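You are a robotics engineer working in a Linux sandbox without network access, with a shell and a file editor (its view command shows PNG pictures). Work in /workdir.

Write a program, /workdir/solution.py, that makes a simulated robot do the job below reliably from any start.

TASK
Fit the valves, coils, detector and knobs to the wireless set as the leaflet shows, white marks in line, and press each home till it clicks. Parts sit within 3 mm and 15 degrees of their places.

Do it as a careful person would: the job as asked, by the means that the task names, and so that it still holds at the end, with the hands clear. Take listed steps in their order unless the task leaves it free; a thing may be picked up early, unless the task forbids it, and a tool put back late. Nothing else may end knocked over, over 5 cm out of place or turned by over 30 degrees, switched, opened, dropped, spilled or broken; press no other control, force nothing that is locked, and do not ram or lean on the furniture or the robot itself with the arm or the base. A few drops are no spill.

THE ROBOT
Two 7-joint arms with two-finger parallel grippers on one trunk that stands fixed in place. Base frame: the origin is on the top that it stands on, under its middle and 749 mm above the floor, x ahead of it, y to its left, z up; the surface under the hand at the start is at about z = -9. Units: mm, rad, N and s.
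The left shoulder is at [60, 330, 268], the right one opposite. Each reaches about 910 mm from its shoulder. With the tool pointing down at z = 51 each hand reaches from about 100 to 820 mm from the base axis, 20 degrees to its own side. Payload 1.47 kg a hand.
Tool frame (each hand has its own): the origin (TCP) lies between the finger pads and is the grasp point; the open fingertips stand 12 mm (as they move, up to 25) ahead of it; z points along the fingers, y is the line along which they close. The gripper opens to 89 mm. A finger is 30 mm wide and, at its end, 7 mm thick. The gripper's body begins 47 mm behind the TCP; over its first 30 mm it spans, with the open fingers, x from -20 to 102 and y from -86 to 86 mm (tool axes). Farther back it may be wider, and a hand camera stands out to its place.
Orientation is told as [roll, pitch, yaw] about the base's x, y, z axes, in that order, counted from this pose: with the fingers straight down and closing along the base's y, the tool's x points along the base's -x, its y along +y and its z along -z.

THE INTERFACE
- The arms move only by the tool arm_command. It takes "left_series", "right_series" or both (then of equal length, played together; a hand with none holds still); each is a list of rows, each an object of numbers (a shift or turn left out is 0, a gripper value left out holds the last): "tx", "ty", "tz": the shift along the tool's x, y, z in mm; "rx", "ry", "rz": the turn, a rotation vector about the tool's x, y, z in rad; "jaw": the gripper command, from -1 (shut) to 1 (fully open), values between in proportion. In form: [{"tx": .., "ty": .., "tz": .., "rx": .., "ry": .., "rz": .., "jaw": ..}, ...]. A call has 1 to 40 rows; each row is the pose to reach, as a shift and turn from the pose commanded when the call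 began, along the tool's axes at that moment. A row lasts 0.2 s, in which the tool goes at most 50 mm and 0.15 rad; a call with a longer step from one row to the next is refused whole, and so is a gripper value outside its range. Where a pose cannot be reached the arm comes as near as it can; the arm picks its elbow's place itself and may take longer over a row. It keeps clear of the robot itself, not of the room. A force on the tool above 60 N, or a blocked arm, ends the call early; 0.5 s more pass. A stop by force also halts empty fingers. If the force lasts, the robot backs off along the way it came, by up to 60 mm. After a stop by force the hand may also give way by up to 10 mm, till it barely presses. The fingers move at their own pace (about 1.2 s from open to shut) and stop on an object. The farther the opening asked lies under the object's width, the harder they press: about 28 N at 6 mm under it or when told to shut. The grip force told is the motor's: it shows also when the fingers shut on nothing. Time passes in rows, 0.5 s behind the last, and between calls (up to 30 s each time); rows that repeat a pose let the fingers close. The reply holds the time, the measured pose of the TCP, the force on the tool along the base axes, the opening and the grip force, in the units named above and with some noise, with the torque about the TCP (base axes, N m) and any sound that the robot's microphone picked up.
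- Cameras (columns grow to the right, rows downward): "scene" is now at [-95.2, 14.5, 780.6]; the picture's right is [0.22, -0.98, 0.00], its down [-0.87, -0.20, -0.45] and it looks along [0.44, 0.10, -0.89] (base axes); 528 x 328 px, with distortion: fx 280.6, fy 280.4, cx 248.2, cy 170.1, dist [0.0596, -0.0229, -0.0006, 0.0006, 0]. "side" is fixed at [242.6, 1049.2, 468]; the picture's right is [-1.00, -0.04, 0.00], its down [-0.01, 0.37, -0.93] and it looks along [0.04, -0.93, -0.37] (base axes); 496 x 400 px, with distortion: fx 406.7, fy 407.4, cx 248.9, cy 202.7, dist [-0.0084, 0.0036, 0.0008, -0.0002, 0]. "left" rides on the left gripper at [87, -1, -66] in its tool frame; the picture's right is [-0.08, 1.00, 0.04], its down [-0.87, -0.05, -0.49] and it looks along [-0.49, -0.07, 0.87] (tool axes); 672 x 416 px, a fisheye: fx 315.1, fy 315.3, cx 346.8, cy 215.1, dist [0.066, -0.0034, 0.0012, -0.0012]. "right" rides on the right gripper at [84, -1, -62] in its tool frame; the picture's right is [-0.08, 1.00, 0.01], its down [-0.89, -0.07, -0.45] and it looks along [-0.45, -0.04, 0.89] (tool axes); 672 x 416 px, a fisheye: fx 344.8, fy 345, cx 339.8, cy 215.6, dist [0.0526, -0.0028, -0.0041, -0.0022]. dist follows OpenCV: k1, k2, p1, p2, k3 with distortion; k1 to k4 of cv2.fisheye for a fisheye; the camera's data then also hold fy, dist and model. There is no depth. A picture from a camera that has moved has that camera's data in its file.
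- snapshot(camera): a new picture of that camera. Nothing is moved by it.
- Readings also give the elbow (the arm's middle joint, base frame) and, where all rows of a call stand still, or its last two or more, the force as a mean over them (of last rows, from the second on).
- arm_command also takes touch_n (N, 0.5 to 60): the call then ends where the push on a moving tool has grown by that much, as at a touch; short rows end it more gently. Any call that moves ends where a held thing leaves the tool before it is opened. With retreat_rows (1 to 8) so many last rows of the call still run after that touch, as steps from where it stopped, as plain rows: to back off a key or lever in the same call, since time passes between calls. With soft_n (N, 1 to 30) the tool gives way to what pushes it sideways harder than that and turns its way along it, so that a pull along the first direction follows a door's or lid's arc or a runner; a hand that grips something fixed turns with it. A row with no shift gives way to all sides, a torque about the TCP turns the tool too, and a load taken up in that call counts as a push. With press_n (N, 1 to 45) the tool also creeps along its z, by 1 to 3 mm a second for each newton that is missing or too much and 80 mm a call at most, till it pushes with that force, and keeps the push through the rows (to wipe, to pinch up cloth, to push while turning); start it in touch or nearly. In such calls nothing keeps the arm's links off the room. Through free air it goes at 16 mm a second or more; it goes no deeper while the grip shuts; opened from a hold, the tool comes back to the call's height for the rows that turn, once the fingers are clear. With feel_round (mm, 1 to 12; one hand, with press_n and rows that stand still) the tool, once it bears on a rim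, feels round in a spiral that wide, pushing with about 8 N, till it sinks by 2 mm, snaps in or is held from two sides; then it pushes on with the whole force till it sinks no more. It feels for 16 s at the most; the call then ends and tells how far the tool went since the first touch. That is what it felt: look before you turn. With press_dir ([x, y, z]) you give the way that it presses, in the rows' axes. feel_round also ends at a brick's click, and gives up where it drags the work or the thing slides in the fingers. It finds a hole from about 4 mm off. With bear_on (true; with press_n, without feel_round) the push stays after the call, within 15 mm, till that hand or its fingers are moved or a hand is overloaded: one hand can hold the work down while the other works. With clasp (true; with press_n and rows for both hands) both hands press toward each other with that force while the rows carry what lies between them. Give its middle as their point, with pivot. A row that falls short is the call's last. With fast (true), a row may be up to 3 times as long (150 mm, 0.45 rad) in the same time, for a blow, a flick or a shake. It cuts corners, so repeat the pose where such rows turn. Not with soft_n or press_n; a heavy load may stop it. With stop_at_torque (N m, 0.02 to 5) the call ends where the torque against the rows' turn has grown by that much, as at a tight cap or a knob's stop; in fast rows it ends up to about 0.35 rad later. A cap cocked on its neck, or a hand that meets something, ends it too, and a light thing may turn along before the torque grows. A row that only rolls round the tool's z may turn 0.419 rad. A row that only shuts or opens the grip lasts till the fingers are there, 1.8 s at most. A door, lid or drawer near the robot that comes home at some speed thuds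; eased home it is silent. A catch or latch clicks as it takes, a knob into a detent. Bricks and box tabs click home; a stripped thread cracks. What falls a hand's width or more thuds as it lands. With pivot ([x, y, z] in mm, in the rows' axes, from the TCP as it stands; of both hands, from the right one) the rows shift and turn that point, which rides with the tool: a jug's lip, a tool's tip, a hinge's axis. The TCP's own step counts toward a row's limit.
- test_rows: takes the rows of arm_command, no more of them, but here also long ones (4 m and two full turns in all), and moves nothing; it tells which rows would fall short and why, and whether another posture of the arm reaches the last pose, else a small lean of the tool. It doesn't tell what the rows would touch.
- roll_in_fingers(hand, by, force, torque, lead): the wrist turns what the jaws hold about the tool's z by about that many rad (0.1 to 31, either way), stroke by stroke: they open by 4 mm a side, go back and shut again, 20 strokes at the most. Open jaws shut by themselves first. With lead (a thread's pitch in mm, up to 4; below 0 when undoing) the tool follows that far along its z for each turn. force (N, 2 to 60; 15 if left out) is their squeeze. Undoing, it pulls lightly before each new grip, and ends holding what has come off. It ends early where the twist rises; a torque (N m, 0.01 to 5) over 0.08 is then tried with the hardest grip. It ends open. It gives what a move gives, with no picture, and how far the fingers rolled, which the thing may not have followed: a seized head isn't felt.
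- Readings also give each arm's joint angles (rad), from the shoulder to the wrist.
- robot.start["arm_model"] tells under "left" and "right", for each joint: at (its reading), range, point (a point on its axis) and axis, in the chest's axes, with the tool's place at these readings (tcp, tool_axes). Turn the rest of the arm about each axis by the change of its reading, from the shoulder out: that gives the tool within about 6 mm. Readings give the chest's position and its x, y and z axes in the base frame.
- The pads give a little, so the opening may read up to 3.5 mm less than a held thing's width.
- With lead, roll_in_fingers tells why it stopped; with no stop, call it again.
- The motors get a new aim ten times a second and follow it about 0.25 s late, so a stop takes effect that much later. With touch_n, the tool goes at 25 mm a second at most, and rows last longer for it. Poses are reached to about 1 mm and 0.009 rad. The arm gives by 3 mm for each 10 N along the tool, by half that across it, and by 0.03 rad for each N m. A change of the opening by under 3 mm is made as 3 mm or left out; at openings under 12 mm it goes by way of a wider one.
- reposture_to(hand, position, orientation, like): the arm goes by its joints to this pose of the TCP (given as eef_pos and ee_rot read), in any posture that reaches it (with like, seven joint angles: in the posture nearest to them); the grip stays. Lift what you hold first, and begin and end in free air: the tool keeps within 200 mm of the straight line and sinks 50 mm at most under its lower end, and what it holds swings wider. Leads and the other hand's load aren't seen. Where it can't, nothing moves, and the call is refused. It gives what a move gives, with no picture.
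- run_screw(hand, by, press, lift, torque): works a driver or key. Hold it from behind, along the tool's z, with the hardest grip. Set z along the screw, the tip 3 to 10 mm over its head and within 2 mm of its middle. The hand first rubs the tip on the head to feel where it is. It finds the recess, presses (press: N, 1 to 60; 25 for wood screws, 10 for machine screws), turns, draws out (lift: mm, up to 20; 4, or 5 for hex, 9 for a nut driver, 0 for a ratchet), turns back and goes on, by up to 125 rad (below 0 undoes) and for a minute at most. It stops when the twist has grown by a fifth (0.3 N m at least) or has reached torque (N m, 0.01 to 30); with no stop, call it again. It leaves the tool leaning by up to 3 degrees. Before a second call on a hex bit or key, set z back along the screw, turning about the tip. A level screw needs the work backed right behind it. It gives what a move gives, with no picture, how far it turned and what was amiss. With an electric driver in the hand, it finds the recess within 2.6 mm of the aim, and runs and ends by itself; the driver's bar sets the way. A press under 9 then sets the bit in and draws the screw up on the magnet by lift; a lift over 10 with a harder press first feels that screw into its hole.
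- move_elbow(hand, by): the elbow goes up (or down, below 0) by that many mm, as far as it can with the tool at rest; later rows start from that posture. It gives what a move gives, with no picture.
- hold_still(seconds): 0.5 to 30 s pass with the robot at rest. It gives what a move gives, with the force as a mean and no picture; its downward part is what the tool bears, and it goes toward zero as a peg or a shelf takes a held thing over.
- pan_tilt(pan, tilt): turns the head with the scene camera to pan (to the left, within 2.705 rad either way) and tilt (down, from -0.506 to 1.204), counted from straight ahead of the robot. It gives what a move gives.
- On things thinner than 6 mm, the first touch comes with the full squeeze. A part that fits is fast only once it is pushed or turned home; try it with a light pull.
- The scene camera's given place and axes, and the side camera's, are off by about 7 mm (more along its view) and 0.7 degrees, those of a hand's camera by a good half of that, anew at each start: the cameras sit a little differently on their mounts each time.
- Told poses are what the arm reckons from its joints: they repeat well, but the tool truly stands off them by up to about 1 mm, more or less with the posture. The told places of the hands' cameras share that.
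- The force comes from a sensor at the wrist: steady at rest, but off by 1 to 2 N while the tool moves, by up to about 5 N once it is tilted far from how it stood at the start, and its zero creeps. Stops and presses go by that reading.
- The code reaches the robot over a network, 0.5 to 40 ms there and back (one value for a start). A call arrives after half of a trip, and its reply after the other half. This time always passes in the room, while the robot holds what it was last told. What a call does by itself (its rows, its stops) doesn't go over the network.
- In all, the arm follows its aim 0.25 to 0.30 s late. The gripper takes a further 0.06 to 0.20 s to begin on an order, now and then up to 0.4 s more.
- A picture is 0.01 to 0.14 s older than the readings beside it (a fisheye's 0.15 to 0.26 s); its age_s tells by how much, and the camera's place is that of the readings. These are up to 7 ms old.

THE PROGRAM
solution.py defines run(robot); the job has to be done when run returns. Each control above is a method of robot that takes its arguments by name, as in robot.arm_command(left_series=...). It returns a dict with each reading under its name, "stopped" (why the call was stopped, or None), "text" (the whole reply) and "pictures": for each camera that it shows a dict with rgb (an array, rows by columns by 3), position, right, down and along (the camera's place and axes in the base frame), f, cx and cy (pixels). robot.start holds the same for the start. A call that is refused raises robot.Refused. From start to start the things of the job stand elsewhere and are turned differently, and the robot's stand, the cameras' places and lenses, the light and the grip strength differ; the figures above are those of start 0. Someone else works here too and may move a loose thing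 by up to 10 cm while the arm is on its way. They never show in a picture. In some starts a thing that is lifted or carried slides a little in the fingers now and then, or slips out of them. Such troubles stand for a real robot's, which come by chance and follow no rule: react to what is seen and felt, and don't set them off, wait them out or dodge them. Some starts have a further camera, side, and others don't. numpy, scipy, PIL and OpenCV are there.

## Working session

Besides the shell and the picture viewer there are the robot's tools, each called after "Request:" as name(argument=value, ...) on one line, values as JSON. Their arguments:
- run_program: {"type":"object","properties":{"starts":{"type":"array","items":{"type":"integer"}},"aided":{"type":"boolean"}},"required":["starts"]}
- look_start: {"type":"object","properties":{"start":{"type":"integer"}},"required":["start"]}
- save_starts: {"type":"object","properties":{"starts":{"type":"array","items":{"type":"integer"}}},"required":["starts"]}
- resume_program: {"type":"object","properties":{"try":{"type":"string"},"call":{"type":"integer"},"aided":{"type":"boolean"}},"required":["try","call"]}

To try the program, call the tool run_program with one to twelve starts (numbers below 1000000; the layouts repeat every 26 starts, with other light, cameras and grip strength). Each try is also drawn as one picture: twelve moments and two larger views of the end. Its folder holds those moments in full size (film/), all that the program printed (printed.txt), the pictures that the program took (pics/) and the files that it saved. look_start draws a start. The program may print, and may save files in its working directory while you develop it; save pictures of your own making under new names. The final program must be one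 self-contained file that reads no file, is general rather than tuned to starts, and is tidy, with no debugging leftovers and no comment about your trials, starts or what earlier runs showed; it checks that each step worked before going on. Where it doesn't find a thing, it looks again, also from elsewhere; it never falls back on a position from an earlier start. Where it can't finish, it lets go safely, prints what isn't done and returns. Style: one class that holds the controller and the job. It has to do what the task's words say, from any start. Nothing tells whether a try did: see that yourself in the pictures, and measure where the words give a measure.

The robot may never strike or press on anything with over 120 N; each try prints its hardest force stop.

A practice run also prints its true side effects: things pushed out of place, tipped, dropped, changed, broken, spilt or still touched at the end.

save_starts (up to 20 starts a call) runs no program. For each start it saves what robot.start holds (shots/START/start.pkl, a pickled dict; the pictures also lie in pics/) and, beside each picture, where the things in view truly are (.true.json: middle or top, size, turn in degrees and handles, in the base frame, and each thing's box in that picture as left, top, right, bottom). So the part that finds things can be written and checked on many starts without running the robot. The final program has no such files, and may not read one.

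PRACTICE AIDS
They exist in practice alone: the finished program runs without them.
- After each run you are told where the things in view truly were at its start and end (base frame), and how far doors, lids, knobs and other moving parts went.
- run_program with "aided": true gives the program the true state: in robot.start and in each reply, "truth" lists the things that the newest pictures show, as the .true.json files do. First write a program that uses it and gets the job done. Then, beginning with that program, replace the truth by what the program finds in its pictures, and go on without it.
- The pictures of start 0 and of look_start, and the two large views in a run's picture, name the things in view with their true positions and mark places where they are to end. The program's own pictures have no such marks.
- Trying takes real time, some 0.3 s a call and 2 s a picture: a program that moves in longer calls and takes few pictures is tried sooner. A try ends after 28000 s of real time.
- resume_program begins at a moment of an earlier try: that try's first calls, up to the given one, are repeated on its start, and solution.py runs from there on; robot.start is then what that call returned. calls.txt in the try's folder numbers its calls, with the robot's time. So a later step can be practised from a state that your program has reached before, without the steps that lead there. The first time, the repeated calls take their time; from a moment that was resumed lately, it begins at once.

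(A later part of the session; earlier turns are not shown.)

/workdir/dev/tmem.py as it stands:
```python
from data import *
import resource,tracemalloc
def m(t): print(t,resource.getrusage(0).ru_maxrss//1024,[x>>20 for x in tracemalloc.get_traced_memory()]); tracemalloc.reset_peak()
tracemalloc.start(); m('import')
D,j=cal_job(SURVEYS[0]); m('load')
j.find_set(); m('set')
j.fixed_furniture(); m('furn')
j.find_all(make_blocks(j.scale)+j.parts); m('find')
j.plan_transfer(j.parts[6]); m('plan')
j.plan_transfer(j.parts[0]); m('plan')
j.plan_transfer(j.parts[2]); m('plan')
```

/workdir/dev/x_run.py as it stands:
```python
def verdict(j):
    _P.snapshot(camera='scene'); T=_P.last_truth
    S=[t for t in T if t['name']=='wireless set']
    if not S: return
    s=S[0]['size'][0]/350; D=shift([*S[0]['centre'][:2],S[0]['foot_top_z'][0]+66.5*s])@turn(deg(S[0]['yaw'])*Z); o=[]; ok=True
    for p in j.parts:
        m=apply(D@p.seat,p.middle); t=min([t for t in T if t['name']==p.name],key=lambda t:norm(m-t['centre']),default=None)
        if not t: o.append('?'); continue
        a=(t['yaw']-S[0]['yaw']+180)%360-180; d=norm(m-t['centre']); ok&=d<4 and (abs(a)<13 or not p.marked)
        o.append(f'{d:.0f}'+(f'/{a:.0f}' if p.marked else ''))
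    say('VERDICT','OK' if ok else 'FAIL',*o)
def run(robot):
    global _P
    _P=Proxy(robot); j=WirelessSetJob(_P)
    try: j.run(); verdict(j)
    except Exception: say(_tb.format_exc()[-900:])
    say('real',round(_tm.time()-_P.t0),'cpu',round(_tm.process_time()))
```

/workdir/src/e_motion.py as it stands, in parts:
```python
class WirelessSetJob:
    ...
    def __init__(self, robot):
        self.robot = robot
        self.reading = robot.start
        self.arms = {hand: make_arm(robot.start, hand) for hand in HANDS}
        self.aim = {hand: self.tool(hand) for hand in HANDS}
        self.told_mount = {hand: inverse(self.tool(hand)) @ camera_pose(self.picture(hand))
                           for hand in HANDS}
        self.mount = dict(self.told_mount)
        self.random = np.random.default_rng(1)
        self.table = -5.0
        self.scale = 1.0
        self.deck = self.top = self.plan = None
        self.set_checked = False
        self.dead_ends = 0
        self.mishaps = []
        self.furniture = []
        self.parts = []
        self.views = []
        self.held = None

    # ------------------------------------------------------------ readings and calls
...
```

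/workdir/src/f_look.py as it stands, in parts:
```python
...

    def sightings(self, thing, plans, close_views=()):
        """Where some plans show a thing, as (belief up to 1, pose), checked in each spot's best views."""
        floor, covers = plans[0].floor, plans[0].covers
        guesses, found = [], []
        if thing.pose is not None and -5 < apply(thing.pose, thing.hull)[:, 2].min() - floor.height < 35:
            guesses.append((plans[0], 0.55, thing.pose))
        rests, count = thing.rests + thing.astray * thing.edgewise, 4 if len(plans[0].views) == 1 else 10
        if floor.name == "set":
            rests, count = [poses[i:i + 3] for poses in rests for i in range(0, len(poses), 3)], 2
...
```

```bash
cd /workdir/dev; OMP_NUM_THREADS=1 timeout 500 python3 tmem.py; sed -n 1,140p ../src/b2_vision.py
```

```text
import 78 [0, 0]
load 387 [120, 255]
set 387 [120, 153]
furn 387 [120, 180]
# ---------------------------------------------------------------- seeing

def camera_pose(picture):
    return frame(picture["down"], picture["along"], picture["position"])


def make_view(picture, hand, tool, opening, mount):
    rgb = cv2.GaussianBlur(np.asarray(picture["rgb"], np.float32), (0, 0), 0.6)
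    return Record(hand=hand, tool=tool, camera=tool @ mount, rgb=rgb, cast=np.zeros(3),
                  focal=np.array([picture["f"], picture["fy"]]),
                  centre=np.array([picture["cx"], picture["cy"]]),
                  bend=np.r_[picture["dist"][::-1], 1],
                  fingers=[obstacle(hand, apply(tool, points)) for points in finger_shapes(opening)])


def project(view, points):
    """Pixels of points in a fisheye view."""
    local = (points - view.camera[:3, 3]) @ view.camera[:3, :3]
    off_axis = np.hypot(local[..., 0], local[..., 1]) + 1e-9
    angle = np.minimum(np.arctan2(off_axis, local[..., 2]), 1.4)
    bent = angle * np.polyval(view.bend, angle ** 2)
    return local[..., :2] * (bent / off_axis)[..., None] * view.focal + view.centre


def rays_through(view, pixels):
    flat, angles = (pixels - view.centre) / view.focal, np.linspace(0, 1.4, 200)
    angle = np.interp(norm(flat), angles * np.polyval(view.bend, angles ** 2), angles)[:, None]
    return np.c_[unit(flat) * np.sin(angle), np.cos(angle)] @ view.camera[:3, :3].T


def in_frame(view, pixels, border=4):
    inside = (pixels > border) & (pixels < np.array(view.rgb.shape[1::-1]) - 1 - border)
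    return inside.all(-1) & (norm((pixels - view.centre) / view.focal) < 1.02)


def sample(image, pixels):
    """An image's values at a two-dimensional array of pixels."""
    return cv2.remap(image, pixels.astype(np.float32), None, cv2.INTER_LINEAR,
                     borderMode=cv2.BORDER_REPLICATE)


def tone(rgb):
    """Lightness and two colour contrasts, in which exposure and colour cast are mere offsets."""
    return np.log(np.asarray(rgb, np.float32) + 10) @ TONE_AXES.T


def finger_shapes(opening):
    half, tip = opening / 2, tip_ahead(opening)
    for side in (-1, 1):
        yield np.r_[box((0, side * (half + 3.5), tip), (32, 9, 2)),
                    box((0, side * (half + 8), tip - 40), (34, 18, 2))]
        yield box((0, side * (half + 22), tip - 58), (36, 46, 38))


def uncovered(view, obstacles, margin):
    """A mask of the pixels that show neither the fingers nor any of the obstacles."""
    mask = np.ones(view.rgb.shape[:2], np.float32)
    for thing in view.fingers + obstacles:
        corners = thing.points[ConvexHull(thing.points).simplices]
        rims = np.linspace(corners, np.roll(corners, -1, 1), 6, axis=2)
        for facet in project(view, rims.reshape(len(corners), -1, 3)).round().astype(np.int32):
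            cv2.fillPoly(mask, [facet], 0)
    return cv2.erode(mask, np.ones((2 * margin + 1,) * 2))


def plan_view(views, low, high, height, pitch, obstacles=()):
    """The tones of a level plane, each spot from the views that look most steeply down on it."""
    axes = [np.arange(low[i], high[i], pitch) for i in (0, 1)]
    points = grid(*axes, [height]).reshape(len(axes[0]), -1, 3)
    layers = np.zeros((len(views), *points.shape), np.float16)
    worth = layers[..., 0].copy()
    for index, view in enumerate(views):
        pixels = project(view, points)
        seen = in_frame(view, pixels) * sample(uncovered(view, list(obstacles), 3), pixels)
        central = 1 - 0.3 * norm((pixels - view.centre) / view.focal) ** 2
        layers[index] = tone(sample(view.rgb, pixels)) - view.cast
        worth[index] = seen * central * unit(view.camera[:3, 3] - points)[..., 2] ** 2
    return Record(views=views, points=points, pitch=pitch, layers=layers, worth=worth,
                  tones=fused(layers, worth))


def fused(layers, worth):
    """For each spot the median of its three best layers, or the best if there are fewer, or 0."""
    order = np.argsort(-worth, 0)[:3]
    order = np.where(np.take_along_axis(worth, order, 0) > 0.3, order, order[0])
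    tones = np.median(np.float32(np.take_along_axis(layers, order[..., None], 0)), 0)
    return tones * (worth.max(0) > 0.1)[..., None]


def even_out(views):
    """Finds the casts with which the views agree and the table top has the tone zero."""
    plan = plan_view(views, (0, -700), (900, 700), 0, 15)
    rows, differences = [np.ones(len(views))], [np.zeros(3)]
    for i, j in itertools.combinations(range(len(views)), 2):
        both = (plan.worth[i] > 0.3) & (plan.worth[j] > 0.3)
        if both.sum() > 50:
            rows.append(np.sqrt(both.sum()) * np.subtract(*np.eye(len(views))[[i, j]]))
            differences.append(rows[-1][i] * np.median((plan.layers[i] - plan.layers[j])[both], 0))
    casts = np.linalg.lstsq(rows, differences, rcond=None)[0]
    near = (abs(plan.points - 320 * X) < 300).all(2)
    tones = fused(plan.layers - casts[:, None, None], plan.worth)[near]
    alike = norm(tones - tones[:, None]) < 0.06
    table = tones[alike[alike.sum(1).argmax()]].mean(0)
    for view, cast in zip(views, casts):
        view.cast = view.cast + cast + table


def table_top(plan):
    """The sides of the table top: they lie round the largest stretch that has its tone."""
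    plain = (norm(plan.tones * (0.15, 1, 1)) < 0.11) & (plan.worth.max(0) > 0.1)
    plain = cv2.morphologyEx(np.uint8(plain), cv2.MORPH_OPEN, np.ones((3, 3)))
    _, labels, stats, _ = cv2.connectedComponentsWithStats(plain)
    areas = np.r_[0, stats[1:, cv2.CC_STAT_AREA]]
    return faces_of(plan.points[areas[labels] > 0.1 * areas.max()][:, :2])


def on_floor(plan):
    """The spots of a plan that are searched: on the deck also what overhangs it, but no pale stretches."""
    beyond = distance_to(plan.floor.sides, plan.points[..., :2])
    if plan.floor.name == "table":
        return beyond < 5
    pale = np.uint8((plan.tones[..., 0] > -0.25) & (norm(plan.tones[..., 1:]) < 0.25))
    stretches = cv2.morphologyEx(pale, cv2.MORPH_OPEN, np.ones((7, 7))) | pale & (beyond > 5)
    return (beyond < 35) & (cv2.dilate(stretches, np.ones((5, 5))) & pale == 0)


def floor_plan(views, low, high, floor, pitch, covers=(), above=15):
    """A plan of what lies on a floor, with the light on that floor made even."""
    covers = [cover for cover in covers if cover.name != floor.name]
    plan = plan_view(views, low, high, floor.height + above, pitch, covers)
    plan.floor, plan.covers, plan.layers = floor, covers, None
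    plan.way = unit(plan.points.mean((0, 1)) - views[0].camera[:3, 3]) if len(views) == 1 else -Z
    plan.seen = (plan.worth.max(0) > 0.1) & on_floor(plan)
    tones = raw = plan.tones - np.float32(floor.tone)
    for slack in (0.4, 0.25, 0.15, 0.12):
        bare = np.float32(plan.seen * np.exp(-norm(tones / (slack, 0.1, 0.1)) ** 2))[..., None]
        sums = np.dstack([bare * raw, bare])
        for _ in range(3):
            sums = cv2.blur(sums, (int(80 / pitch) | 1,) * 2)
        tones = raw - sums[..., :3] / (sums[..., 3:] + 1e-4)Traceback (most recent call last):
  File "/workdir/dev/tmem.py", line 8, in <module>
    j.find_all(make_blocks(j.scale)+j.parts); m('find')
    ~~~~~~~~~~^^^^^^^^^^^^^^^^^^^^^^^^^^^^^^
TypeError: WirelessSetJob.find_all() missing 1 required positional argument: 'covers'
```

```bash
cd /workdir; grep -n "\.views" src/*.py | grep -v "self.views\|plan.views\|plans\[0\].views"; grep -n "views" src/b1_things.py dev/proxy.py dev/x_run.py dev/data.py; cat dev/lint.py | head -60
```

```text
src/f_look.py:202:        near, part.views = apply(part.pose, part.middle), []
src/f_look.py:206:            for view in part.views:
src/f_look.py:208:            part.views += filter(None, [self.look_at(HANDS, near, ways, distance)])
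src/f_look.py:209:        if not part.views:
src/f_look.py:211:        plans = [floor_plan(part.views[:1], near - radius, near + radius, floor, 2.5, self.covers())
src/f_look.py:214:        found = [sighting for plan in plans for sighting in self.sightings(part, [plan], part.views)]
src/f_look.py:247:        first = target - part.views[0].camera[:3, 3]
src/f_look.py:249:            angle, plainness = mark_angle(part.views, part, part.pose, self.scale)
src/f_look.py:264:            for view, (pose, other) in itertools.product(part.views, (ends, ends[::-1])):
src/f_look.py:269:            part.views += filter(None, [self.look_at(HANDS, apply(part.pose, part.middle), ways, 190)])
src/f_look.py:279:        part.views.append(view)
src/f_look.py:280:        both, common = settle(part.views, part.model, part.pose, covers)
src/f_look.py:284:            part.views = [view]
dev/data.py:28:    return Record(views=V,truth=T,mount=mount,start=start)
dev/data.py:46:    for v in D.views: v.camera=v.tool@D.mounts[v.hand]
dev/data.py:47:    D.survey=[v for v in D.views if v.tag=='survey']; even_out(D.survey); D.table=D.deck[2,3]-DECK_HEIGHT*D.scale
dev/data.py:52:    st=dict(D.start); R=Record(start=st,snapshot=lambda camera:st); j=WirelessSetJob(R); j.views=[v for v in D.views if v.tag=='survey']; return j
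dev/data.py:55:    for v in D.views: v.camera=v.tool@j.mount[v.hand]
dev/data.py:56:    j.views=[v for v in D.views if v.tag in tags]; even_out(j.views); j.parts=make_parts(j.scale)
dev/data.py:97:    """job of a full run, with its survey views"""
dev/data.py:98:    n=[d for d in dumps(rundir(run)) if d[0]=='keep'][0][1]; j,p=restore(run,n); j.views=[]
dev/data.py:104:            j.views.append(make_view(p,h,camera_pose(p)@inverse(j.told_mount[h]),last[h+'_gripper_width'],j.mount[h]))
dev/data.py:105:    even_out(j.views); return j
dev/data.py:107:    pl=plan_view(j.views,(-60,-700),(900,700),j.table+10,2)
dev/data.py:115:        J=survey_job(r); J.find_all([],J.covers()); J.plan.views=J.plan.worth=None; pickle.dump((J.plan,plan_image(J)),open(f,'wb'))
import ast,builtins,re,collections
s=open('/workdir/solution.py').read(); t=ast.parse(s)
words=collections.Counter(re.findall(r'[A-Za-z_]\w*',s))
for n in ast.walk(t):
    if isinstance(n,(ast.FunctionDef,ast.ClassDef)) and words[n.name]<2: print('unused def',n.name)
glob={n.name for n in t.body if isinstance(n,(ast.FunctionDef,ast.ClassDef))}|{x.id for n in t.body if isinstance(n,ast.Assign) for x in ast.walk(n) if isinstance(x,ast.Name) and isinstance(x.ctx,ast.Store)}|{(a.asname or a.name) for n in t.body if isinstance(n,(ast.Import,ast.ImportFrom)) for a in n.names}
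loads={x.id for x in ast.walk(t) if isinstance(x,ast.Name) and isinstance(x.ctx,ast.Load)}
print('unused globals',glob-loads)
top=[n for n in t.body if isinstance(n,ast.FunctionDef)]+[m for n in t.body if isinstance(n,ast.ClassDef) for m in n.body if isinstance(m,ast.FunctionDef)]
for f in top:
    st={x.id for x in ast.walk(f) if isinstance(x,ast.Name) and isinstance(x.ctx,ast.Store)}|{x.arg for x in ast.walk(f) if isinstance(x,ast.arg)}|{x.name for x in ast.walk(f) if isinstance(x,ast.FunctionDef) and x is not f}
    ld={x.id for x in ast.walk(f) if isinstance(x,ast.Name) and isinstance(x.ctx,ast.Load)}
    if st-ld-{'_','self'}: print(f.name,'unused',st-ld-{'_','self'})
    if ld-st-glob-set(dir(builtins)): print(f.name,'undefined',ld-st-glob-set(dir(builtins)))
    if st&glob: print(f.name,'shadows',st&glob)
at={x.attr for x in ast.walk(t) if isinstance(x,ast.Attribute) and isinstance(x.ctx,ast.Load)}
print('attrs never read',{x.attr for x in ast.walk(t) if isinstance(x,ast.Attribute) and isinstance(x.ctx,ast.Store)}-at, {k.arg for x in ast.walk(t) if isinstance(x,ast.Call) and getattr(x.func,'id','') in('Record','make_thing') for k in x.keywords}-at)
```

```bash
cd /workdir; sed -i 's/part\.views/self.closeups/g' src/f_look.py; sed -i 's/close_views/closeups/g' src/f_look.py; python3 - <<'E'
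p='/workdir/src/e_motion.py'; s=open(p).read()
s=s.replace("        self.views = []\n","        self.views = []\n        self.closeups = []\n"); open(p,'w').write(s)
E
grep -n "closeups" src/*.py; cat dev/proxy.py | head -80; cd dev; python3 build.py final; python3 lint.py; awk 'length>112{print FILENAME": "FNR": "length}' ../solution.py; wc ../solution.py
```

```text
src/e_motion.py:22:        self.closeups = []
src/f_look.py:31:    def sightings(self, thing, plans, closeups=()):
src/f_look.py:50:            views = closeups or [plan.views[i] for i in best]
src/f_look.py:51:            if closeups:
src/f_look.py:202:        near, self.closeups = apply(part.pose, part.middle), []
src/f_look.py:206:            for view in self.closeups:
src/f_look.py:208:            self.closeups += filter(None, [self.look_at(HANDS, near, ways, distance)])
src/f_look.py:209:        if not self.closeups:
src/f_look.py:211:        plans = [floor_plan(self.closeups[:1], near - radius, near + radius, floor, 2.5, self.covers())
src/f_look.py:214:        found = [sighting for plan in plans for sighting in self.sightings(part, [plan], self.closeups)]
src/f_look.py:247:        first = target - self.closeups[0].camera[:3, 3]
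src/f_look.py:249:            angle, plainness = mark_angle(self.closeups, part, part.pose, self.scale)
src/f_look.py:264:            for view, (pose, other) in itertools.product(self.closeups, (ends, ends[::-1])):
src/f_look.py:269:            self.closeups += filter(None, [self.look_at(HANDS, apply(part.pose, part.middle), ways, 190)])
src/f_look.py:279:        self.closeups.append(view)
src/f_look.py:280:        both, common = settle(self.closeups, part.model, part.pose, covers)
src/f_look.py:284:            self.closeups = [view]
import pickle as _pk, time as _tm, sys as _sys, builtins as _bi, traceback as _tb
np.set_printoptions(precision=2,suppress=True,linewidth=200)
_log=open('log.txt','w')
def print(*a): _bi.print(*a,file=_log,flush=True)
def say(*a): _bi.print(*a); print(*a)
class Proxy:
    def __init__(s,r,verbose=True):
        s._r=r; s.start=r.start; s.Refused=r.Refused; s._f=open('calls.pk','wb'); s.n=0; s.v=verbose; s.truth={}; s._put('start',{},r.start); s._cpu=_tm.process_time(); s.t0=_tm.time()
    def _put(s,n,kw,r):
        if isinstance(r,dict):
            if r.get('pictures'): s.last_truth=r.get('truth') or []
            for t in r.get('truth') or []:
                k=t['name']
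                if k=='tuning knob' and k in s.truth and np.linalg.norm(np.subtract(s.truth[k]['centre'],t['centre']))>25: k+='2'
                s.truth[k]=t
            r=dict(r); r['pictures']={c:dict(p,rgb=cv2.imencode('.png',p['rgb'])[1]) for c,p in r.get('pictures',{}).items()}
        _pk.dump((n,kw,r),s._f); s._f.flush()
    def __getattr__(s,n):
        def f(**kw):
            cpu=_tm.process_time()-s._cpu; s.n+=1; assert s.n<1800 and _tm.process_time()<600,'too long'
            names=[x.name for x in _tb.extract_stack()]; names=names[len(names)-names[::-1].index('run'):]
            who='/'.join([x for x in names if x not in('call','f','picture')][-3:])
            try: r=getattr(s._r,n)(**kw)
            except s.Refused as e:
                s._put(n,kw,str(e)); print(f'  #{s.n} {who} REFUSED {e}'); s._cpu=_tm.process_time(); raise
            s._put(n,kw,r)
            h=kw.get('hand') or ('left' if 'left_series' in kw else 'right' if 'right_series' in kw else s.__dict__.get('h','left')); s.h=h
            o={k:v for k,v in kw.items() if not k.endswith('series') and k not in('hand','position','orientation','like','press_dir')}
            if n=='test_rows':
                if 'short' in r['text']: print(f'  #{s.n} {who}',r['text'][:300])
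            elif n=='snapshot': print(f'  #{s.n} {who} snap {kw["camera"]}'+(f' cpu {cpu:.1f}' if cpu>.5 else ''))
            elif s.v:
                ex=[l for l in r['text'].splitlines() if not l.startswith(('left_','right_','time_s','chest','head pan','left joints','right joints'))]
                print(f"  #{s.n} {who} {h[0]} t{r['time_s']} p{r[h+'_eef_pos']} F{r[h+'_contact_force']} w{r[h+'_gripper_width']} g{r[h+'_gripper_force']} {o or ''} {' | '.join(ex)[:300]}"+(f' cpu {cpu:.1f}' if cpu>.5 else ''))
            s._cpu=_tm.process_time()
            return r
        return f
_dump=open('dump.pk','wb')
def dump(tag,view,part,*a): _pk.dump((tag,_P.n,view.hand,view.tool,view.camera,part.name,*a),_dump); _dump.flush()
def keep(job,part):
    st={k:v for k,v in job.__dict__.items() if k in('aim','mount','told_mount','table','scale','deck','top','mishaps','furniture')}
    st['reading']={k:v for k,v in job.reading.items() if k not in('pictures','truth')}
    st['parts']=[dict(pose=p.pose,fitted=p.fitted,moves=p.moves,misses=p.misses) for p in job.parts]
    _pk.dump(('keep',_P.n,[p is part for p in job.parts].index(True),st),_dump); _dump.flush()
def off(part,pose):
    T=[t for k,t in _P.truth.items() if k.startswith(part.name)]
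    if not T: return ''
    m=apply(pose,part.middle); t=min(T,key=lambda t:norm(m-t['centre']))
    return f"OFF {m-t['centre']} yaw {(np.degrees(np.arctan2(pose[1,0],pose[0,0]))-t['yaw']+180)%360-180:.1f} tilt {t.get('tilt')}"
unused def __init__
unused globals {'run'}
fit_part undefined {'trouble'}
run undefined {'trouble'}
attrs never read set() {None}
  2035  12617 105443 ../solution.py
```

```bash
cd /workdir; grep -l "^drag detector\|^rake detector" runs/*/log.txt | wc -l; for f in $(grep -l "^drag .*detector\|^rake .*detector" runs/*/log.txt); do echo $f; grep -A1 "^drag .*detector\|^rake .*detector" $f | cut -c1-330; done | tail -120
```

```text
0
runs/016_start165/log.txt
drag crystal detector [-64.81 210.24   0.  ] 20.2 [-0.32 -0.56 -0.76]
  #180 drag/move/follow l t268.1 p[135.7, 573.2, 44.7] F[0.6, -1.8, 4.7] w0.0 g18.1 {'press_n': 5} 
runs/016_start170/log.txt
drag crystal detector [-11.16  99.38   0.  ] 18.2 [-0.34 -0.   -0.94]
  #188 drag/move/follow l t301.6 p[265.7, 481.1, 39.0] F[0.5, -1.9, 5.1] w0.0 g20.1 {'press_n': 5} 
runs/017_start188/log.txt
drag crystal detector [ 7.13 99.75  0.  ] 21.9 [-0.3  -0.17 -0.94]
  #277 drag/move/follow r t418.6 p[239.7, 266.7, 33.3] F[0.0, -2.3, 4.8] w0.0 g19.7 {'press_n': 5} 
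runs/017_start193/log.txt
drag crystal detector [-30.71 146.82   0.  ] 23.6 [ 0.64 -0.   -0.77]
  #224 drag/move/follow r t352.0 p[863.8, -223.6, 43.2] F[0.5, 0.6, 5.0] w0.0 g20.6 {'press_n': 5} 
runs/017_start195/log.txt
drag crystal detector [87.21 48.93  0.  ] 20.9 [-0.34  0.33 -0.88]
  #406 drag/move/follow l t615.2 p[229.6, 258.2, 40.4] F[-1.9, -1.5, 7.6] w0.0 g22.1 {'press_n': 5} 
runs/017_start199/log.txt
drag crystal detector [-14.83  26.08   0.  ] 34.7 [-0.12 -0.46 -0.88]
  #268 drag/move/follow r t420.9 p[81.6, -167.1, 39.9] F[1.8, -2.6, 5.6] w0.0 g20.0 {'press_n': 5} 
runs/017_start201/log.txt
drag crystal detector [  6.85 -59.61  -0.  ] 34.7 [-0.32  0.63 -0.71]
  #572 drag/move/follow l t1015.6 p[92.9, 151.6, 38.5] F[0.5, 1.9, 3.7] w0.0 g21.7 {'press_n': 5} 
--
drag crystal detector [168.52 141.42   0.  ] 23.3 [-0.34  0.34 -0.88]
  #588 drag/move/follow l t1052.8 p[259.1, 308.7, 41.4] F[-0.3, 0.2, 4.0] w0.0 g22.1 {'press_n': 5} 
runs/021_start233/log.txt
drag crystal detector [ 22.43 218.85   0.  ] 19.9 [-0.39 -0.58 -0.71]
  #238 drag/move/follow l t357.6 p[221.2, 521.9, 34.2] F[2.4, -0.9, 1.6] w0.0 g21.2 {'press_n': 5} 
runs/021_start240/log.txt
drag crystal detector [-19.31  22.96   0.  ] 20.7 [-0. -0. -1.]
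  #286 drag/move/follow r t432.5 p[212.3, 198.0, 33.5] F[0.8, -1.0, 5.7] w0.0 g21.7 {'press_n': 5} 
runs/021_start247/log.txt
drag crystal detector [76.53 64.37  0.  ] 20.5 [-0.33  0.34 -0.88]
  #246 drag/move/follow l t386.9 p[218.7, 273.1, 40.8] F[-1.9, -0.9, 4.7] w0.0 g16.6 {'press_n': 5} 
runs/021_start253/log.txt
drag crystal detector [168.46 141.49   0.  ] 21.8 [-0.63  0.32 -0.71]
  #533 drag/move/follow l t889.4 p[256.1, 355.4, 41.4] F[-0.6, -1.5, 4.2] w0.0 g22.7 {'press_n': 5} 
runs/023_start266/log.txt
drag crystal detector [ -3. 100.   0.] [-0.3   0.17 -0.94]
  #291 drag/move/follow r t452.1 p[225.3, 270.0, 34.0] F[-0.3, -0.8, 5.0] w0.0 g22.5 {'press_n': 5} 
runs/023_start279/log.txt
drag crystal detector [168. 142.   0.] [-0.63  0.32 -0.71]
  #334 drag/move/follow l t484.9 p[254.8, 356.0, 41.5] F[-2.2, 0.1, 7.1] w0.0 g22.8 {'press_n': 5} 
runs/023_start305/log.txt
drag crystal detector [167. 143.   0.] [-0.63  0.32 -0.71]
  #266 drag/move/follow l t399.6 p[254.1, 356.2, 41.4] F[-1.0, -1.0, 5.2] w0.0 g22.3 {'press_n': 5} 
runs/024_start295/log.txt
drag crystal detector [-63. 211.   0.] [-0.46 -0.12 -0.88]
  #217 drag/move/follow l t333.9 p[135.6, 564.1, 44.1] F[0.0, -2.2, 7.1] w0.0 g22.4 {'press_n': 5} 
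runs/024_start297/log.txt
drag crystal detector [-30. 147.   0.] [ 0.64  0.   -0.77]
  #227 drag/move/follow r t357.5 p[864.4, -224.2, 42.9] F[0.4, -1.7, 4.9] w0.0 g22.3 {'press_n': 5} 
runs/024_start298/log.txt
drag crystal detector [103. 109.   0.] [ 0.  0. -1.]
  #239 drag/move/follow r t380.3 p[497.2, 27.2, 35.8] F[-1.2, -1.2, 5.9] w0.0 g21.4 {'press_n': 5} 
runs/024_start331/log.txt
drag crystal detector [167. 143.   0.] [-0.63  0.31 -0.71]
  #248 drag/move/follow l t368.9 p[256.3, 355.3, 41.6] F[-0.4, -0.6, 4.2] w0.0 g22.2 {'press_n': 5} 
runs/025_start344/log.txt
drag crystal detector [-12.  28.   0.] [-0. -0. -1.]
  #234 drag/move/follow r t360.4 p[222.3, 205.8, 33.7] F[0.0, -1.4, 5.2] w0.0 g21.8 {'press_n': 5} 
runs/025_start351/log.txt
drag crystal detector [ 31. -95.   0.] [-0.34  0.33 -0.88]
  #224 drag/move/follow l t346.1 p[165.0, 105.7, 40.8] F[0.5, 0.7, 4.3] w0.0 g17.6 {'press_n': 5} 
runs/026_start361/log.txt
drag crystal detector [130. 177.   0.] [-0.34  0.34 -0.88]
  #296 drag/move/follow r t444.1 p[283.0, 379.6, 40.1] F[-1.1, -2.1, 6.1] w0.0 g16.3 {'press_n': 5} 
runs/026_start370/log.txt
drag crystal detector [ -1. 100.   0.] [-0.29  0.17 -0.94]
  #247 drag/move/follow r t378.8 p[228.9, 274.1, 34.0] F[-0.1, -0.3, 4.9] w0.0 g22.2 {'press_n': 5} 
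runs/027_start425/log.txt
drag crystal detector [-64. 211.   0.] [-0.46 -0.12 -0.88]
  #221 drag/move/follow l t337.3 p[134.7, 564.8, 44.5] F[0.8, -3.2, 7.1] w0.0 g20.9 {'press_n': 5} 
runs/027_start427/log.txt
drag crystal detector [-31. 147.   0.] [ 0.64  0.   -0.77]
  #233 drag/move/follow r t367.9 p[863.1, -223.0, 43.1] F[-0.6, 0.1, 5.4] w0.0 g22.9 {'press_n': 5} 
runs/027_start428/log.txt
drag crystal detector [103. 109.   0.] [ 0.  0. -1.]
  #234 drag/move/follow l t373.3 p[499.1, 26.1, 35.9] F[0.0, 0.7, 4.4] w0.0 g20.9 {'press_n': 5} 
runs/028_start427/log.txt
drag crystal detector [-31. 147.   0.] [ 0.64  0.   -0.77]
  #247 drag/move/follow r t384.0 p[862.7, -225.5, 43.2] F[0.6, -2.4, 4.7] w0.0 g22.9 {'press_n': 5} 
runs/028_start435/log.txt
drag crystal detector [168. 142.   0.] [-0.63  0.32 -0.71]
  #277 drag/move/follow l t409.3 p[255.5, 355.8, 41.6] F[0.0, -2.8, 5.8] w0.0 g21.9 {'press_n': 5} 
runs/034_start454/log.txt
drag crystal detector [103. 109.   0.] [-0. -0. -1.]
  #257 drag/move/follow l t393.3 p[499.0, 23.8, 36.1] F[0.3, 0.0, 5.7] w0.0 g22.0 {'press_n': 5} 
runs/034_start463/log.txt
drag crystal detector [-22. -56.   0.] [ 0.  0. -1.]
  #329 drag/move/follow r t517.7 p[401.3, 120.2, 42.9] F[0.0, 0.7, 5.2] w0.0 g22.1 {'press_n': 5} 
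runs/036_start448/log.txt
drag crystal detector [ -2. 100.   0.] [-0.23  0.07 -0.97]
  #259 drag/move/follow r t400.0 p[222.1, 263.5, 16.9] F[0.0, -3.7, 5.8] w0.0 g23.2 {'press_n': 5} 
--
rake crystal detector [-1. 70.  0.] [ 0.06 -0.06 -1.  ]
  #277 drag/move/follow r t438.5 p[236.8, 186.7, 15.9] F[0.3, -1.0, 1.1] w0.0 g22.9 {'press_n': 3} 
--
drag crystal detector [191. 109.   0.] [-0.    0.19 -0.98]
  #291 drag/move/follow r t469.4 p[424.2, 330.9, 16.2] F[-1.1, -1.4, 2.5] w0.0 g22.4 {'press_n': 5} 
runs/036_start461/log.txt
drag crystal detector [168. 142.   0.] [-0.35  0.57 -0.75]
  #228 drag/move/follow l t362.5 p[244.5, 345.5, 37.6] F[-1.0, -1.6, 4.2] w0.0 g18.6 {'press_n': 5} 
runs/036_start472/log.txt
drag crystal detector [29. -9. -0.] [-0. -0. -1.]
  #338 drag/move/follow l t525.8 p[456.5, 215.5, 41.9] F[-2.3, 1.0, 4.7] w0.0 g22.0 {'press_n': 5} 
runs/037_start474/log.txt
drag crystal detector [  3. 100.   0.] [-0.18  0.18 -0.97]
  #225 drag/move/follow r t360.2 p[223.8, 263.6, 33.8] F[-1.4, -2.7, 5.2] w0.0 g23.5 {'press_n': 5} 
runs/037_start477/log.txt
drag crystal detector [-64. 211.   0.] [-0.44 -0.31 -0.84]
  #334 drag/move/follow l t477.9 p[147.6, 563.9, 40.4] F[1.8, -2.2, 7.4] w0.0 g21.2 {'press_n': 5} 
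runs/037_start479/log.txt
drag crystal detector [-30. 147.   0.] [ 0.64 -0.   -0.76]
  #239 drag/move/follow r t388.3 p[864.0, -223.7, 43.4] F[-0.5, 1.0, 5.2] w0.0 g22.8 {'press_n': 5} 
runs/037_start480/log.txt
drag crystal detector [102. 110.   0.] [ 0.  0. -1.]
  #219 drag/move/follow r t341.2 p[432.2, -40.4, 36.1] F[-0.1, 0.5, 0.6] w0.0 g22.1 {'press_n': 5} stops so far: 1, the hardest at 60 N | stopped in row 15 (right hand): the force on the tool passed its limit at 60 N (the readings are from after the stop); the commanded pose is now the measured one
--
drag crystal detector [68. 73.  0.] [ 0.   -0.01 -1.  ]
  #239 drag/move/follow l t383.5 p[492.1, 20.6, 36.2] F[-0.9, -1.9, 4.8] w0.0 g20.2 {'press_n': 5} stops so far: 1, the hardest at 60 N
```

```bash
cd /workdir; grep -H "passed its limit" runs/0[1-3]*/log.txt | grep -o "^runs/[0-9a-z_]*\|#[0-9]* [a-z_/]*\|limit at [0-9]* N" | paste - - - | tail -40; grep -B8 -A4 "#219 drag" runs/037_start480/log.txt | cut -c1-260
```

```text
runs/011_start111	#104 insert/push/move	limit at 64 N
runs/011_start111	#134 insert/push/move	limit at 64 N
runs/011_start111	#164 insert/push/move	limit at 73 N
runs/011_start111	#203 insert/push/move	limit at 62 N
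runs/011_start116	#103 insert/push/move	limit at 64 N
runs/011_start116	#138 insert/push/move	limit at 63 N
runs/011_start116	#172 insert/push/move	limit at 61 N
runs/011_start116	#336 insert/push/move	limit at 63 N
runs/011_start116	#406 insert/push/move	limit at 60 N
runs/011_start116	#408 insert/push/move	limit at 61 N
runs/012_start106	#44 travel/swing	limit at 144 N
runs/012_start106	limit at 144 N	runs/012_start106
#46 travel/swing	limit at 60 N	runs/012_start106
limit at 60 N	runs/012_start106	#62 
limit at 60 N	runs/012_start106	limit at 60 N
runs/012_start116	#72 	limit at 91 N
runs/012_start116	limit at 91 N	runs/013_start139
#243 drag/move/follow	limit at 60 N	runs/024_start297
#258 feel_in/move/follow	limit at 60 N	runs/027_start419
#275 press/move/follow	limit at 60 N	runs/027_start427
#269 press/move/follow	limit at 60 N	runs/028_start439
#624 travel/	limit at 106 N	runs/028_start439
limit at 106 N	runs/037_start480	#219 drag/move/follow
limit at 60 N		
  #212 travel/<genexpr>/swing l t324.8 p[106.2, 720.1, 402.1] F[0.6, 0.2, 0.0] w31.3 g0.0  
  #213 <genexpr>/swing/swing r t327.6 p[449.8, -496.5, 286.2] F[0.1, 0.4, -0.2] w0.0 g23.2  
  #214 travel/<genexpr>/swing r t329.5 p[393.6, -83.4, 171.4] F[0.1, 0.0, -0.2] w0.0 g23.0  
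  #215 travel/move/follow r t331.1 p[393.7, -82.8, 91.4] F[0.1, 0.1, 0.3] w0.0 g22.6  
  #216 touch/move/follow r t333.4 p[394.1, -82.7, 66.5] F[0.5, 0.2, -0.3] w0.0 g22.4 {'touch_n': 4} 
  #217 touch/move/follow r t336.2 p[393.6, -82.0, 38.8] F[0.3, 0.3, -0.1] w0.0 g22.5 {'touch_n': 3} 
  #218 touch/move/follow r t337.7 p[394.6, -82.1, 36.2] F[0.2, 0.2, 0.2] w0.0 g22.6 {'touch_n': 3} stopped in row 5 (right hand): the force on the tool changed by as much as was asked; the commanded pose now lies on the row's line, as far along as the tool got
drag crystal detector [102. 110.   0.] [ 0.  0. -1.]
  #219 drag/move/follow r t341.2 p[432.2, -40.4, 36.1] F[-0.1, 0.5, 0.6] w0.0 g22.1 {'press_n': 5} stops so far: 1, the hardest at 60 N | stopped in row 15 (right hand): the force on the tool passed its limit at 60 N (the readings are from after the stop); the
  #220 take/drag/set_jaw r t342.1 p[432.4, -40.4, 36.3] F[0.1, 0.6, 0.0] w0.0 g22.8  stops so far: 1, the hardest at 60 N
  #221 rise/move/follow r t343.1 p[432.4, -40.8, 90.8] F[0.3, 0.4, -0.3] w0.0 g22.3  stops so far: 1, the hardest at 60 N
  #222 travel/<genexpr>/swing r t344.9 p[537.4, -6.5, 128.0] F[0.2, 0.6, -0.4] w0.0 g23.4  stops so far: 1, the hardest at 60 N
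  #223 spot/look_at/look r t345.9 p[536.9, -6.0, 127.9] F[0.0, 0.4, -0.2] w0.0 g22.9 {'seconds': 0.5} stops so far: 1, the hardest at 60 N
```

```bash
cd /workdir; sed -n 1,345p solution.py
```

```text
"""Fits the knobs, the detector, the coils and the valves to the wireless set.

The hand cameras survey the table and are calibrated on the set's deck. Each part is
found by fitting its outline, taken with a grip from which it can be turned upright,
measured again in the fingers above its socket, and pressed home till it clicks.
Lengths are in mm, angles in rad; a pose is a 4 x 4 matrix.
"""
import itertools
from types import SimpleNamespace as Record

import cv2
import numpy as np
from scipy.spatial import ConvexHull, cKDTree
from scipy.spatial.transform import Rotation

HANDS = ("left", "right")
SIDE = {"left": 1, "right": -1}
OTHER = {"left": "right", "right": "left"}
X, Y, Z = np.eye(3)
FINGERS_DOWN = np.diag([-1.0, 1.0, -1.0, 1.0])
FULL_OPENING = 88.8
deg = np.radians


# ---------------------------------------------------------------- geometry

def norm(v):
    return np.linalg.norm(v, axis=-1)


def unit(v):
    return np.asarray(v) / (norm(v)[..., None] + 1e-12)


def shift(v):
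    """Pose (or poses) of a pure translation."""
    v = np.asarray(v, float)
    pose = np.tile(np.eye(4), v.shape[:-1] + (1, 1))
    pose[..., :3, 3] = v
    return pose


def turn(vector, about=(0, 0, 0)):
    """Pose (or poses) of a rotation vector's turn about a point."""
    rotation = Rotation.from_rotvec(vector).as_matrix()
    pose = shift(about - rotation @ about)
    pose[..., :3, :3] = rotation
    return pose


def frame(y, z, origin):
    """Pose with the given z axis and a y axis as near to y as can be."""
    z = unit(z)
    x = unit(np.cross(y, z))
    pose = shift(np.broadcast_to(origin, x.shape))
    pose[..., :3, :3] = np.stack(np.broadcast_arrays(x, np.cross(z, x), z), -1)
    return pose


def inverse(pose):
    return np.linalg.inv(pose)


def apply(pose, points):
    """Points (n x 3) or one point, moved by a pose or by each of many."""
    points = np.asarray(points, float)
    if points.ndim == 1:
        return pose[..., :3, :3] @ points + pose[..., :3, 3]
    return points @ np.swapaxes(pose[..., :3, :3], -1, -2) + pose[..., None, :3, 3]


def rotation_of(pose):
    return Rotation.from_matrix(pose[..., :3, :3]).as_rotvec()


def apart(a, b, at=(0, 0, 0)):
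    """Distance (of the point at) and angle between two poses."""
    return norm(apply(a, at) - apply(b, at)), norm(rotation_of(inverse(a) @ b))


def circle(count):
    return np.arange(count) * 2 * np.pi / count


def heading(angle):
    return np.stack([np.cos(angle), np.sin(angle), 0 * angle], -1)


def grid(*axes):
    return np.stack(np.meshgrid(*axes, indexing="ij"), -1).reshape(-1, len(axes)).astype(float)


def box(middle, size, bevel=0.0):
    corners = grid(*[(-0.5, 0.5)] * 3)
    cuts = 2 * bevel * (1 - np.eye(3)) if bevel else np.zeros((1, 3))
    return np.concatenate([corners * (size - cut) + middle for cut in cuts])


def lathe(profile, at=(0, 0, 0), axis=2, sides=32):
    """Corners of a body of revolution with a profile of (radius, height) pairs."""
    rings = [heading(circle(sides)) * radius + Z * height for radius, height in profile]
    return np.roll(np.concatenate(rings), axis - 2, axis=1) + at


def faces_of(points):
    """Outward planes (normal, offset) of the convex body round some points."""
    return np.unique(ConvexHull(points).equations.round(4), axis=0)


def roll_pitch_yaw(pose):
    yaw = np.arctan2(pose[1, 0], pose[0, 0])
    rest = turn(-yaw * Z) @ pose
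    return np.r_[np.arctan2(-rest[1, 2], rest[1, 1]), np.arctan2(-rest[2, 0], rest[0, 0]), yaw]


def distance_to(faces, points):
    """Distance of points from a convex body: never too large, negative inside."""
    return (points @ faces[:, :-1].T + faces[:, -1]).max(-1)


def hidden_by(faces, eye, points):
    """Which points a convex body hides from the eye."""
    rays = points - eye
    slope = rays @ faces[:, :3].T
    cross = -(faces[:, :3] @ eye + faces[:, 3]) / np.where(abs(slope) < 1e-9, 1e-9, slope)
    enter = np.where(slope < -1e-9, cross, 0).max(1)
    leave = np.where(slope < -1e-9, np.inf, cross).min(1)
    return (enter < leave) & (enter < 1 - 0.4 / norm(rays))


# ---------------------------------------------------------------- the things, at nominal size

# Lightness, red over green and yellow over blue, as logarithms against the table top.
TONE_AXES = np.float32([[0.3, 0.3, 0.3], [0.9, -0.9, 0], [0.5, 0.5, -1]])
TONES = {"white": (0.4, 0, -0.1), "black": (-0.82, 0, -0.1), "deck": (-0.55, 0, -0.12),
         "red": (-0.5, 0.85, 0.4), "yellow": (-0.25, 0.1, 1.15), "green": (-0.5, -0.7, -0.05),
         "blue": (-0.38, -0.35, -0.92), "orange": (-0.35, 0.45, 0.62), "purple": (-0.5, 0.24, -0.55),
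         "brown": (-0.52, 0.27, 0.24), "wood": (-0.07, 0.15, 0.3), "brass": (-0.25, 0.15, 0.55),
         "glass": (-0.18, 0, 0), "mirror": (-0.3, 0, -0.05), "metal": (-0.35, -0.02, -0.1),
         "tube": (-0.08, 0, -0.1), "hole": (-0.7, 0, 0)}
VALVE_SOCKETS = {"red": (-56, 44, 0), "yellow": (6, 44, 0), "green": (68, 44, 0), "blue": (130, 44, 0)}
PLUG_SOCKETS = {"white": (-56, -36, 12.7), "purple": (-125, -36, 12.7), "orange": (-125, 44, 12.7)}
DIALS = (14, -38, 0), (130, -38, 0)
SMALL_SHAFT = (72, -38, 0)
COIL_RADII = {"purple": 23, "orange": 29}
DECK_HEIGHT = 66.8


def solid(material, points, edged=True, hides=True):
    """A convex piece of a thing: edged if its outline shows, hides if it covers what is behind."""
    return Record(material=material, points=points, edged=edged,
                  faces=faces_of(points) if hides else None)


def mark(material, points):
    return solid(material, points, hides=False)


def scaled(model, scale):
    return [solid(piece.material, piece.points * scale, piece.edged, piece.faces is not None)
            for piece in model]


def set_model():
    """The set, from the middle of its deck, with y towards the row of valves."""
    model = [solid("deck", box((0, 0, -0.3), (336, 166, 0.2)), edged=False, hides=False)]
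    for colour, at in VALVE_SOCKETS.items():
        model += [mark(colour, lathe([(24.5, 0.2)], at)),
                  solid("black", lathe([(18, 0), (18, 16.2)], at, sides=16), edged=False),
                  mark("white", lathe([(18.5, 16.7)], at)), mark("black", lathe([(15.4, 16.8)], at)),
                  mark("white", box(at - 23.2 * Y + 0.4 * Z, (2.6, 13.9, 0)))]
    for colour, at in PLUG_SOCKETS.items():
        pin = 16 if colour == "white" else 9
        model.append(solid(colour, box(at - 6.35 * Z, (2 * pin + 22, 22, 12.7), 0.5)))
        model += [mark("black", lathe([(2.25, 0.05)], at + x * X, sides=12)) for x in (-pin, pin)]
    for at in DIALS:
        model.append(mark("white", np.array([(0, 23.45, 0), (-4.3, 32.2, 0), (4.3, 32.2, 0)]) + at))
        model += [mark("white", apply(turn(deg(angle) * Z), box(26 * Y, (1.2, 4.3, 0))) + at)
                  for angle in range(-120, 121, 15) if angle]
    return model


def pins(half_span):
    return [solid("brass", lathe([(2, 0), (2, -10), (1.2, -12)], x * X, sides=12))
            for x in (-half_span, half_span)]


def tuning_knob_model():
    return [solid("black", lathe([(22, 0), (22, 3), (20.5, 4.6), (14, 5.7)])),
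            solid("black", lathe([(13.6, 5.5), (13.6, 23), (12.8, 24)])),
            mark("white", box((0, 6, 24.2), (2.6, 9.5, 0))),
            mark("white", box((0, 18.2, 5.6), (2.6, 8.1, 0)))]


def small_knob_model():
    return [solid("brown", lathe([(12, 0), (12, 21.4), (8, 23.4)]))]


def detector_model():
    posts = [solid("brass", box((x, 0, 23.5), (5, 16, 19), 0.8)) for x in (-17.5, 17.5)]
    tube = solid("tube", lathe([(7, -15), (7, 15)], 24 * Z, axis=0, sides=12), edged=False)
    return [solid("black", box(7 * Z, (50, 18, 14), 0.8)), tube] + posts + pins(16)


def coil_model(colour, radius):
    middle, half = (radius + 12) * Z, 6 + radius / 15
    ring = [(radius - 0.6, -half), (radius, 1 - half), (radius, half - 1), (radius - 0.6, half)]
    holes = [mark("hole", lathe([(radius - 12, 1.01 * y)], middle, axis=1)) for y in (-half, half)]
    return [solid(colour, lathe(ring, middle, axis=1)),
            solid("black", box(7 * Z, (34, 18, 14), 0.8))] + holes + pins(9)


def valve_model(colour):
    bulb = [(13.3, 30), (17.5, 54), (18, 60), (17.8, 66), (15.6, 73), (13, 77), (8, 81), (2, 83)]
    return [solid(colour, lathe([(13.3, 0), (14.8, 1.5), (14.8, 30)])),
            solid("mirror", lathe(bulb[4:], sides=24), edged=False),
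            solid("metal", lathe([(6.8, 43), (6.8, 69)], sides=12)),
            mark("glass", lathe(bulb, sides=24))]


def resting(hull, tilt, turns, height=0.0, axis=X):
    """Poses in which a thing rests at a height, so tilted, with its middle over the origin."""
    tipped = turn(deg(tilt) * axis)
    points = apply(tipped, hull)
    foot = np.r_[(points.min(0) + points.max(0))[:2] / 2, points[:, 2].min() - height]
    return turn(np.outer(turns, Z)) @ shift(-foot) @ tipped


def make_thing(name, model, scale, rests, edgewise=(), **more):
    model = scaled(model, scale)
    points = np.concatenate([piece.points for piece in model])
    outward = unit(grid(*[(-1, -0.4, 0, 0.4, 1)] * 3))
    hull = points[np.unique((points @ outward.T).argmax(0))]
    return Record(name=name, model=model, hull=hull, middle=(hull.min(0) + hull.max(0)) / 2,
                  rests=[resting(hull, *rest) for rest in rests], pose=None, astray=False,
                  edgewise=[resting(hull, tilt, circle(18), axis=Y) for tilt in edgewise], **more)


def stands(thing):
    return thing.pose[2, 2] > 0.9


def times_missed(part, place):
    """How often the fingers have failed to take a part at a place."""
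    return sum(norm(place - at) < 15 for at in part.missed_at)


def make_blocks(scale):
    turns = circle(30) / 2
    return [make_thing("valve block", [solid("wood", box(0, (125, 130, 12)))], scale, [(0, turns)]),
            make_thing("coil block", [solid("wood", box(0, (150, 80, 20)))], scale,
                       [(0, turns), (90, turns)])]


def grips_for(model, width, waist, sides, leans, bites, twists=(0,)):
    """Tool poses in a part's frame that grip its waist, and a cost for how poor a grip each is."""
    lean, twist, bite, slide = grid(deg(leans), deg(twists), bites, (-10, -5, 0, 5, 10)).T[..., None]
    tip = tip_ahead(width)
    poses = (shift(waist * Z) @ turn(twist * Y) @ turn(lean * X) @ frame(X, -Z, 0)
             @ shift(slide * X + (bite - tip) * Z))
    pads = grid(np.linspace(-15, 15, 7), (-width / 2 - 2, width / 2 + 2), tip - np.arange(0, 30, 5))
    palm = grid((-18, 0, 18), (-20, 0, 20), [-45])
    points = apply(poses, np.r_[pads, palm])
    bodies = [faces_of(piece.points) for piece in model if np.ptp(piece.points, axis=0).min() > 0]
    free = np.all([distance_to(faces, points).min(1) > 1.5 for faces in bodies], 0)
    cost = 0.004 * slide ** 2 + 0.03 * (max(bites) - bite) ** 2 + abs(twist)
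    poses = turn(np.outer(circle(sides), Z))[:, None] @ poses[free]
    return Record(width=width, waist=waist, poses=poses.reshape(-1, 4, 4), cost=np.tile(cost[free, 0], sides))


def squaring(grips):
    """For each grip the turn about the part's axis that brings it to the upper side of the lying part."""
    closing = grips[:, :3, 1] * np.where(grips[:, 2:3, 0] > 0, -1, 1)
    return turn(np.outer(-np.arctan2(closing[:, 1], closing[:, 0]), Z))


def fingertip_poses(opening):
    """Tool poses in which the fingertips touch the origin from above: plain ones, then odd ones for corners."""
    plain = grid(circle(12), deg([0, -20, 20]), deg([0, -20, 20, -40, 40, -55, 55]), [0])
    angles = np.r_[plain, np.random.default_rng(0).uniform(-1, 1, (2500, 4)) * deg([180, 40, 58, 0])]
    poses = frame(heading(angles[:, 0]), -Z, 0) @ turn(angles[:, 1:])
    return poses @ shift(np.sign(poses[:, 2, :3].round(2)) * (15, 7 + opening / 2, tip_ahead(opening)))


def probes():
    """Spots at which to feel for a seat: across and along the line in which the fingers close."""
    spots = grid(range(-4, 5), range(-2, 3)) @ [[1.7, 0], [0.85, 1.5]]
    return spots[np.argsort(norm(spots * (1, 1.6)), kind="stable")[:21]]


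def varied(grips, cost, count=10):
    """Indices of the cheapest grips, no two of them turned alike."""
    order = np.argsort(cost)[:np.isfinite(cost).sum()]
    first = np.unique((20 * grips[order, :3, :3]).round().astype(int), axis=0, return_index=True)[1]
    return order[np.sort(first)[:count]]


def make_parts(scale):
    """The parts in the leaflet's order, each with its seat on the deck and how deep it enters.

    rests are the ways in which a part can lie, and rocks tells from what tilt it settles into
    some of them; edgewise are the tilts at which a fallen plug may stay on a narrow side.
    A knob has a second kind of grip, for when it lies upside down.
    """
    def part(name, model, rests, seat, entry, *grips, rocks=(), edgewise=()):
        kind = name.split()[1]
        thing = make_thing(name, model, scale, rests, edgewise, kind=kind, seat=shift(scale * np.array(seat)),
                           entry=scale * entry, marked=kind == "valve" or name == "tuning knob",
                           fitted=False, seated=False, moves=0, misses=0, missed_at=[],
                           rocks=rocks, trouble="it came loose or was not reached")
        thing.grip_kinds = [grips_for(thing.model, scale * width, scale * waist, *ways)
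                            for width, waist, *ways in grips]
        thing.grips = thing.grip_kinds[0]
        return thing

    def either_way(*angles):
        return np.unique(np.outer((-1, 1), angles))

    upright, upside_down, in_block = (0, [0]), (180, [0]), (0, circle(12) / 2, 8 * scale)
    from_top = 12, either_way(0, 15, 30, 45, 55, 70, 90), (-1, 1, 3, 5, 7)
    from_foot = 12, either_way(125, 135, 145, 155, 179), (-1, 1, 3, 5, 7)
    plug_ways = 2, (-120, -90, -70, -55, -45, -35, -25, 0, 25, 55, 70, 90, 120), (4, 7, 10)
    valve_ways = 24, (-115, -90, -70, -55, -40, -25, 0, 25, 45, 70, 90, 115), (3, 7, 11)
    parts = [part("tuning knob", tuning_knob_model(), [(0, circle(18)), (110, circle(18)), upside_down],
                  at + Z, 13.3, (27, 16, *from_top), (44, 1.5, *from_foot), rocks=[45]) for at in DIALS]
    parts += [part("small knob", small_knob_model(), [upright, (90, circle(6) / 2)],
                   SMALL_SHAFT + Z, 13.3, (24, 14, *from_top), (24, 9, *from_foot), rocks=[25, 110]),
              part("crystal detector", detector_model(), [(90, circle(24)), in_block],
                   PLUG_SOCKETS["white"], 12, (40, 26, *plug_ways), edgewise=[57, 100, 180])]
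    parts += [part(colour + " coil", coil_model(colour, radius), [(91.2, circle(24)), in_block],
                   PLUG_SOCKETS[colour], 12, (2 * radius, radius + 12, *plug_ways, either_way(0, 25, 50)),
                   edgewise=[76]) for colour, radius in COIL_RADII.items()]
    return parts + [part(colour + " valve", valve_model(colour), [(87, circle(24)), upright], at, 16.7,
                         (36, 61, *valve_ways)) for colour, at in VALVE_SOCKETS.items()]


# ---------------------------------------------------------------- seeing

def camera_pose(picture):
    return frame(picture["down"], picture["along"], picture["position"])


def make_view(picture, hand, tool, opening, mount):
    rgb = cv2.GaussianBlur(np.asarray(picture["rgb"], np.float32), (0, 0), 0.6)
    return Record(hand=hand, tool=tool, camera=tool @ mount, rgb=rgb, cast=np.zeros(3),
```

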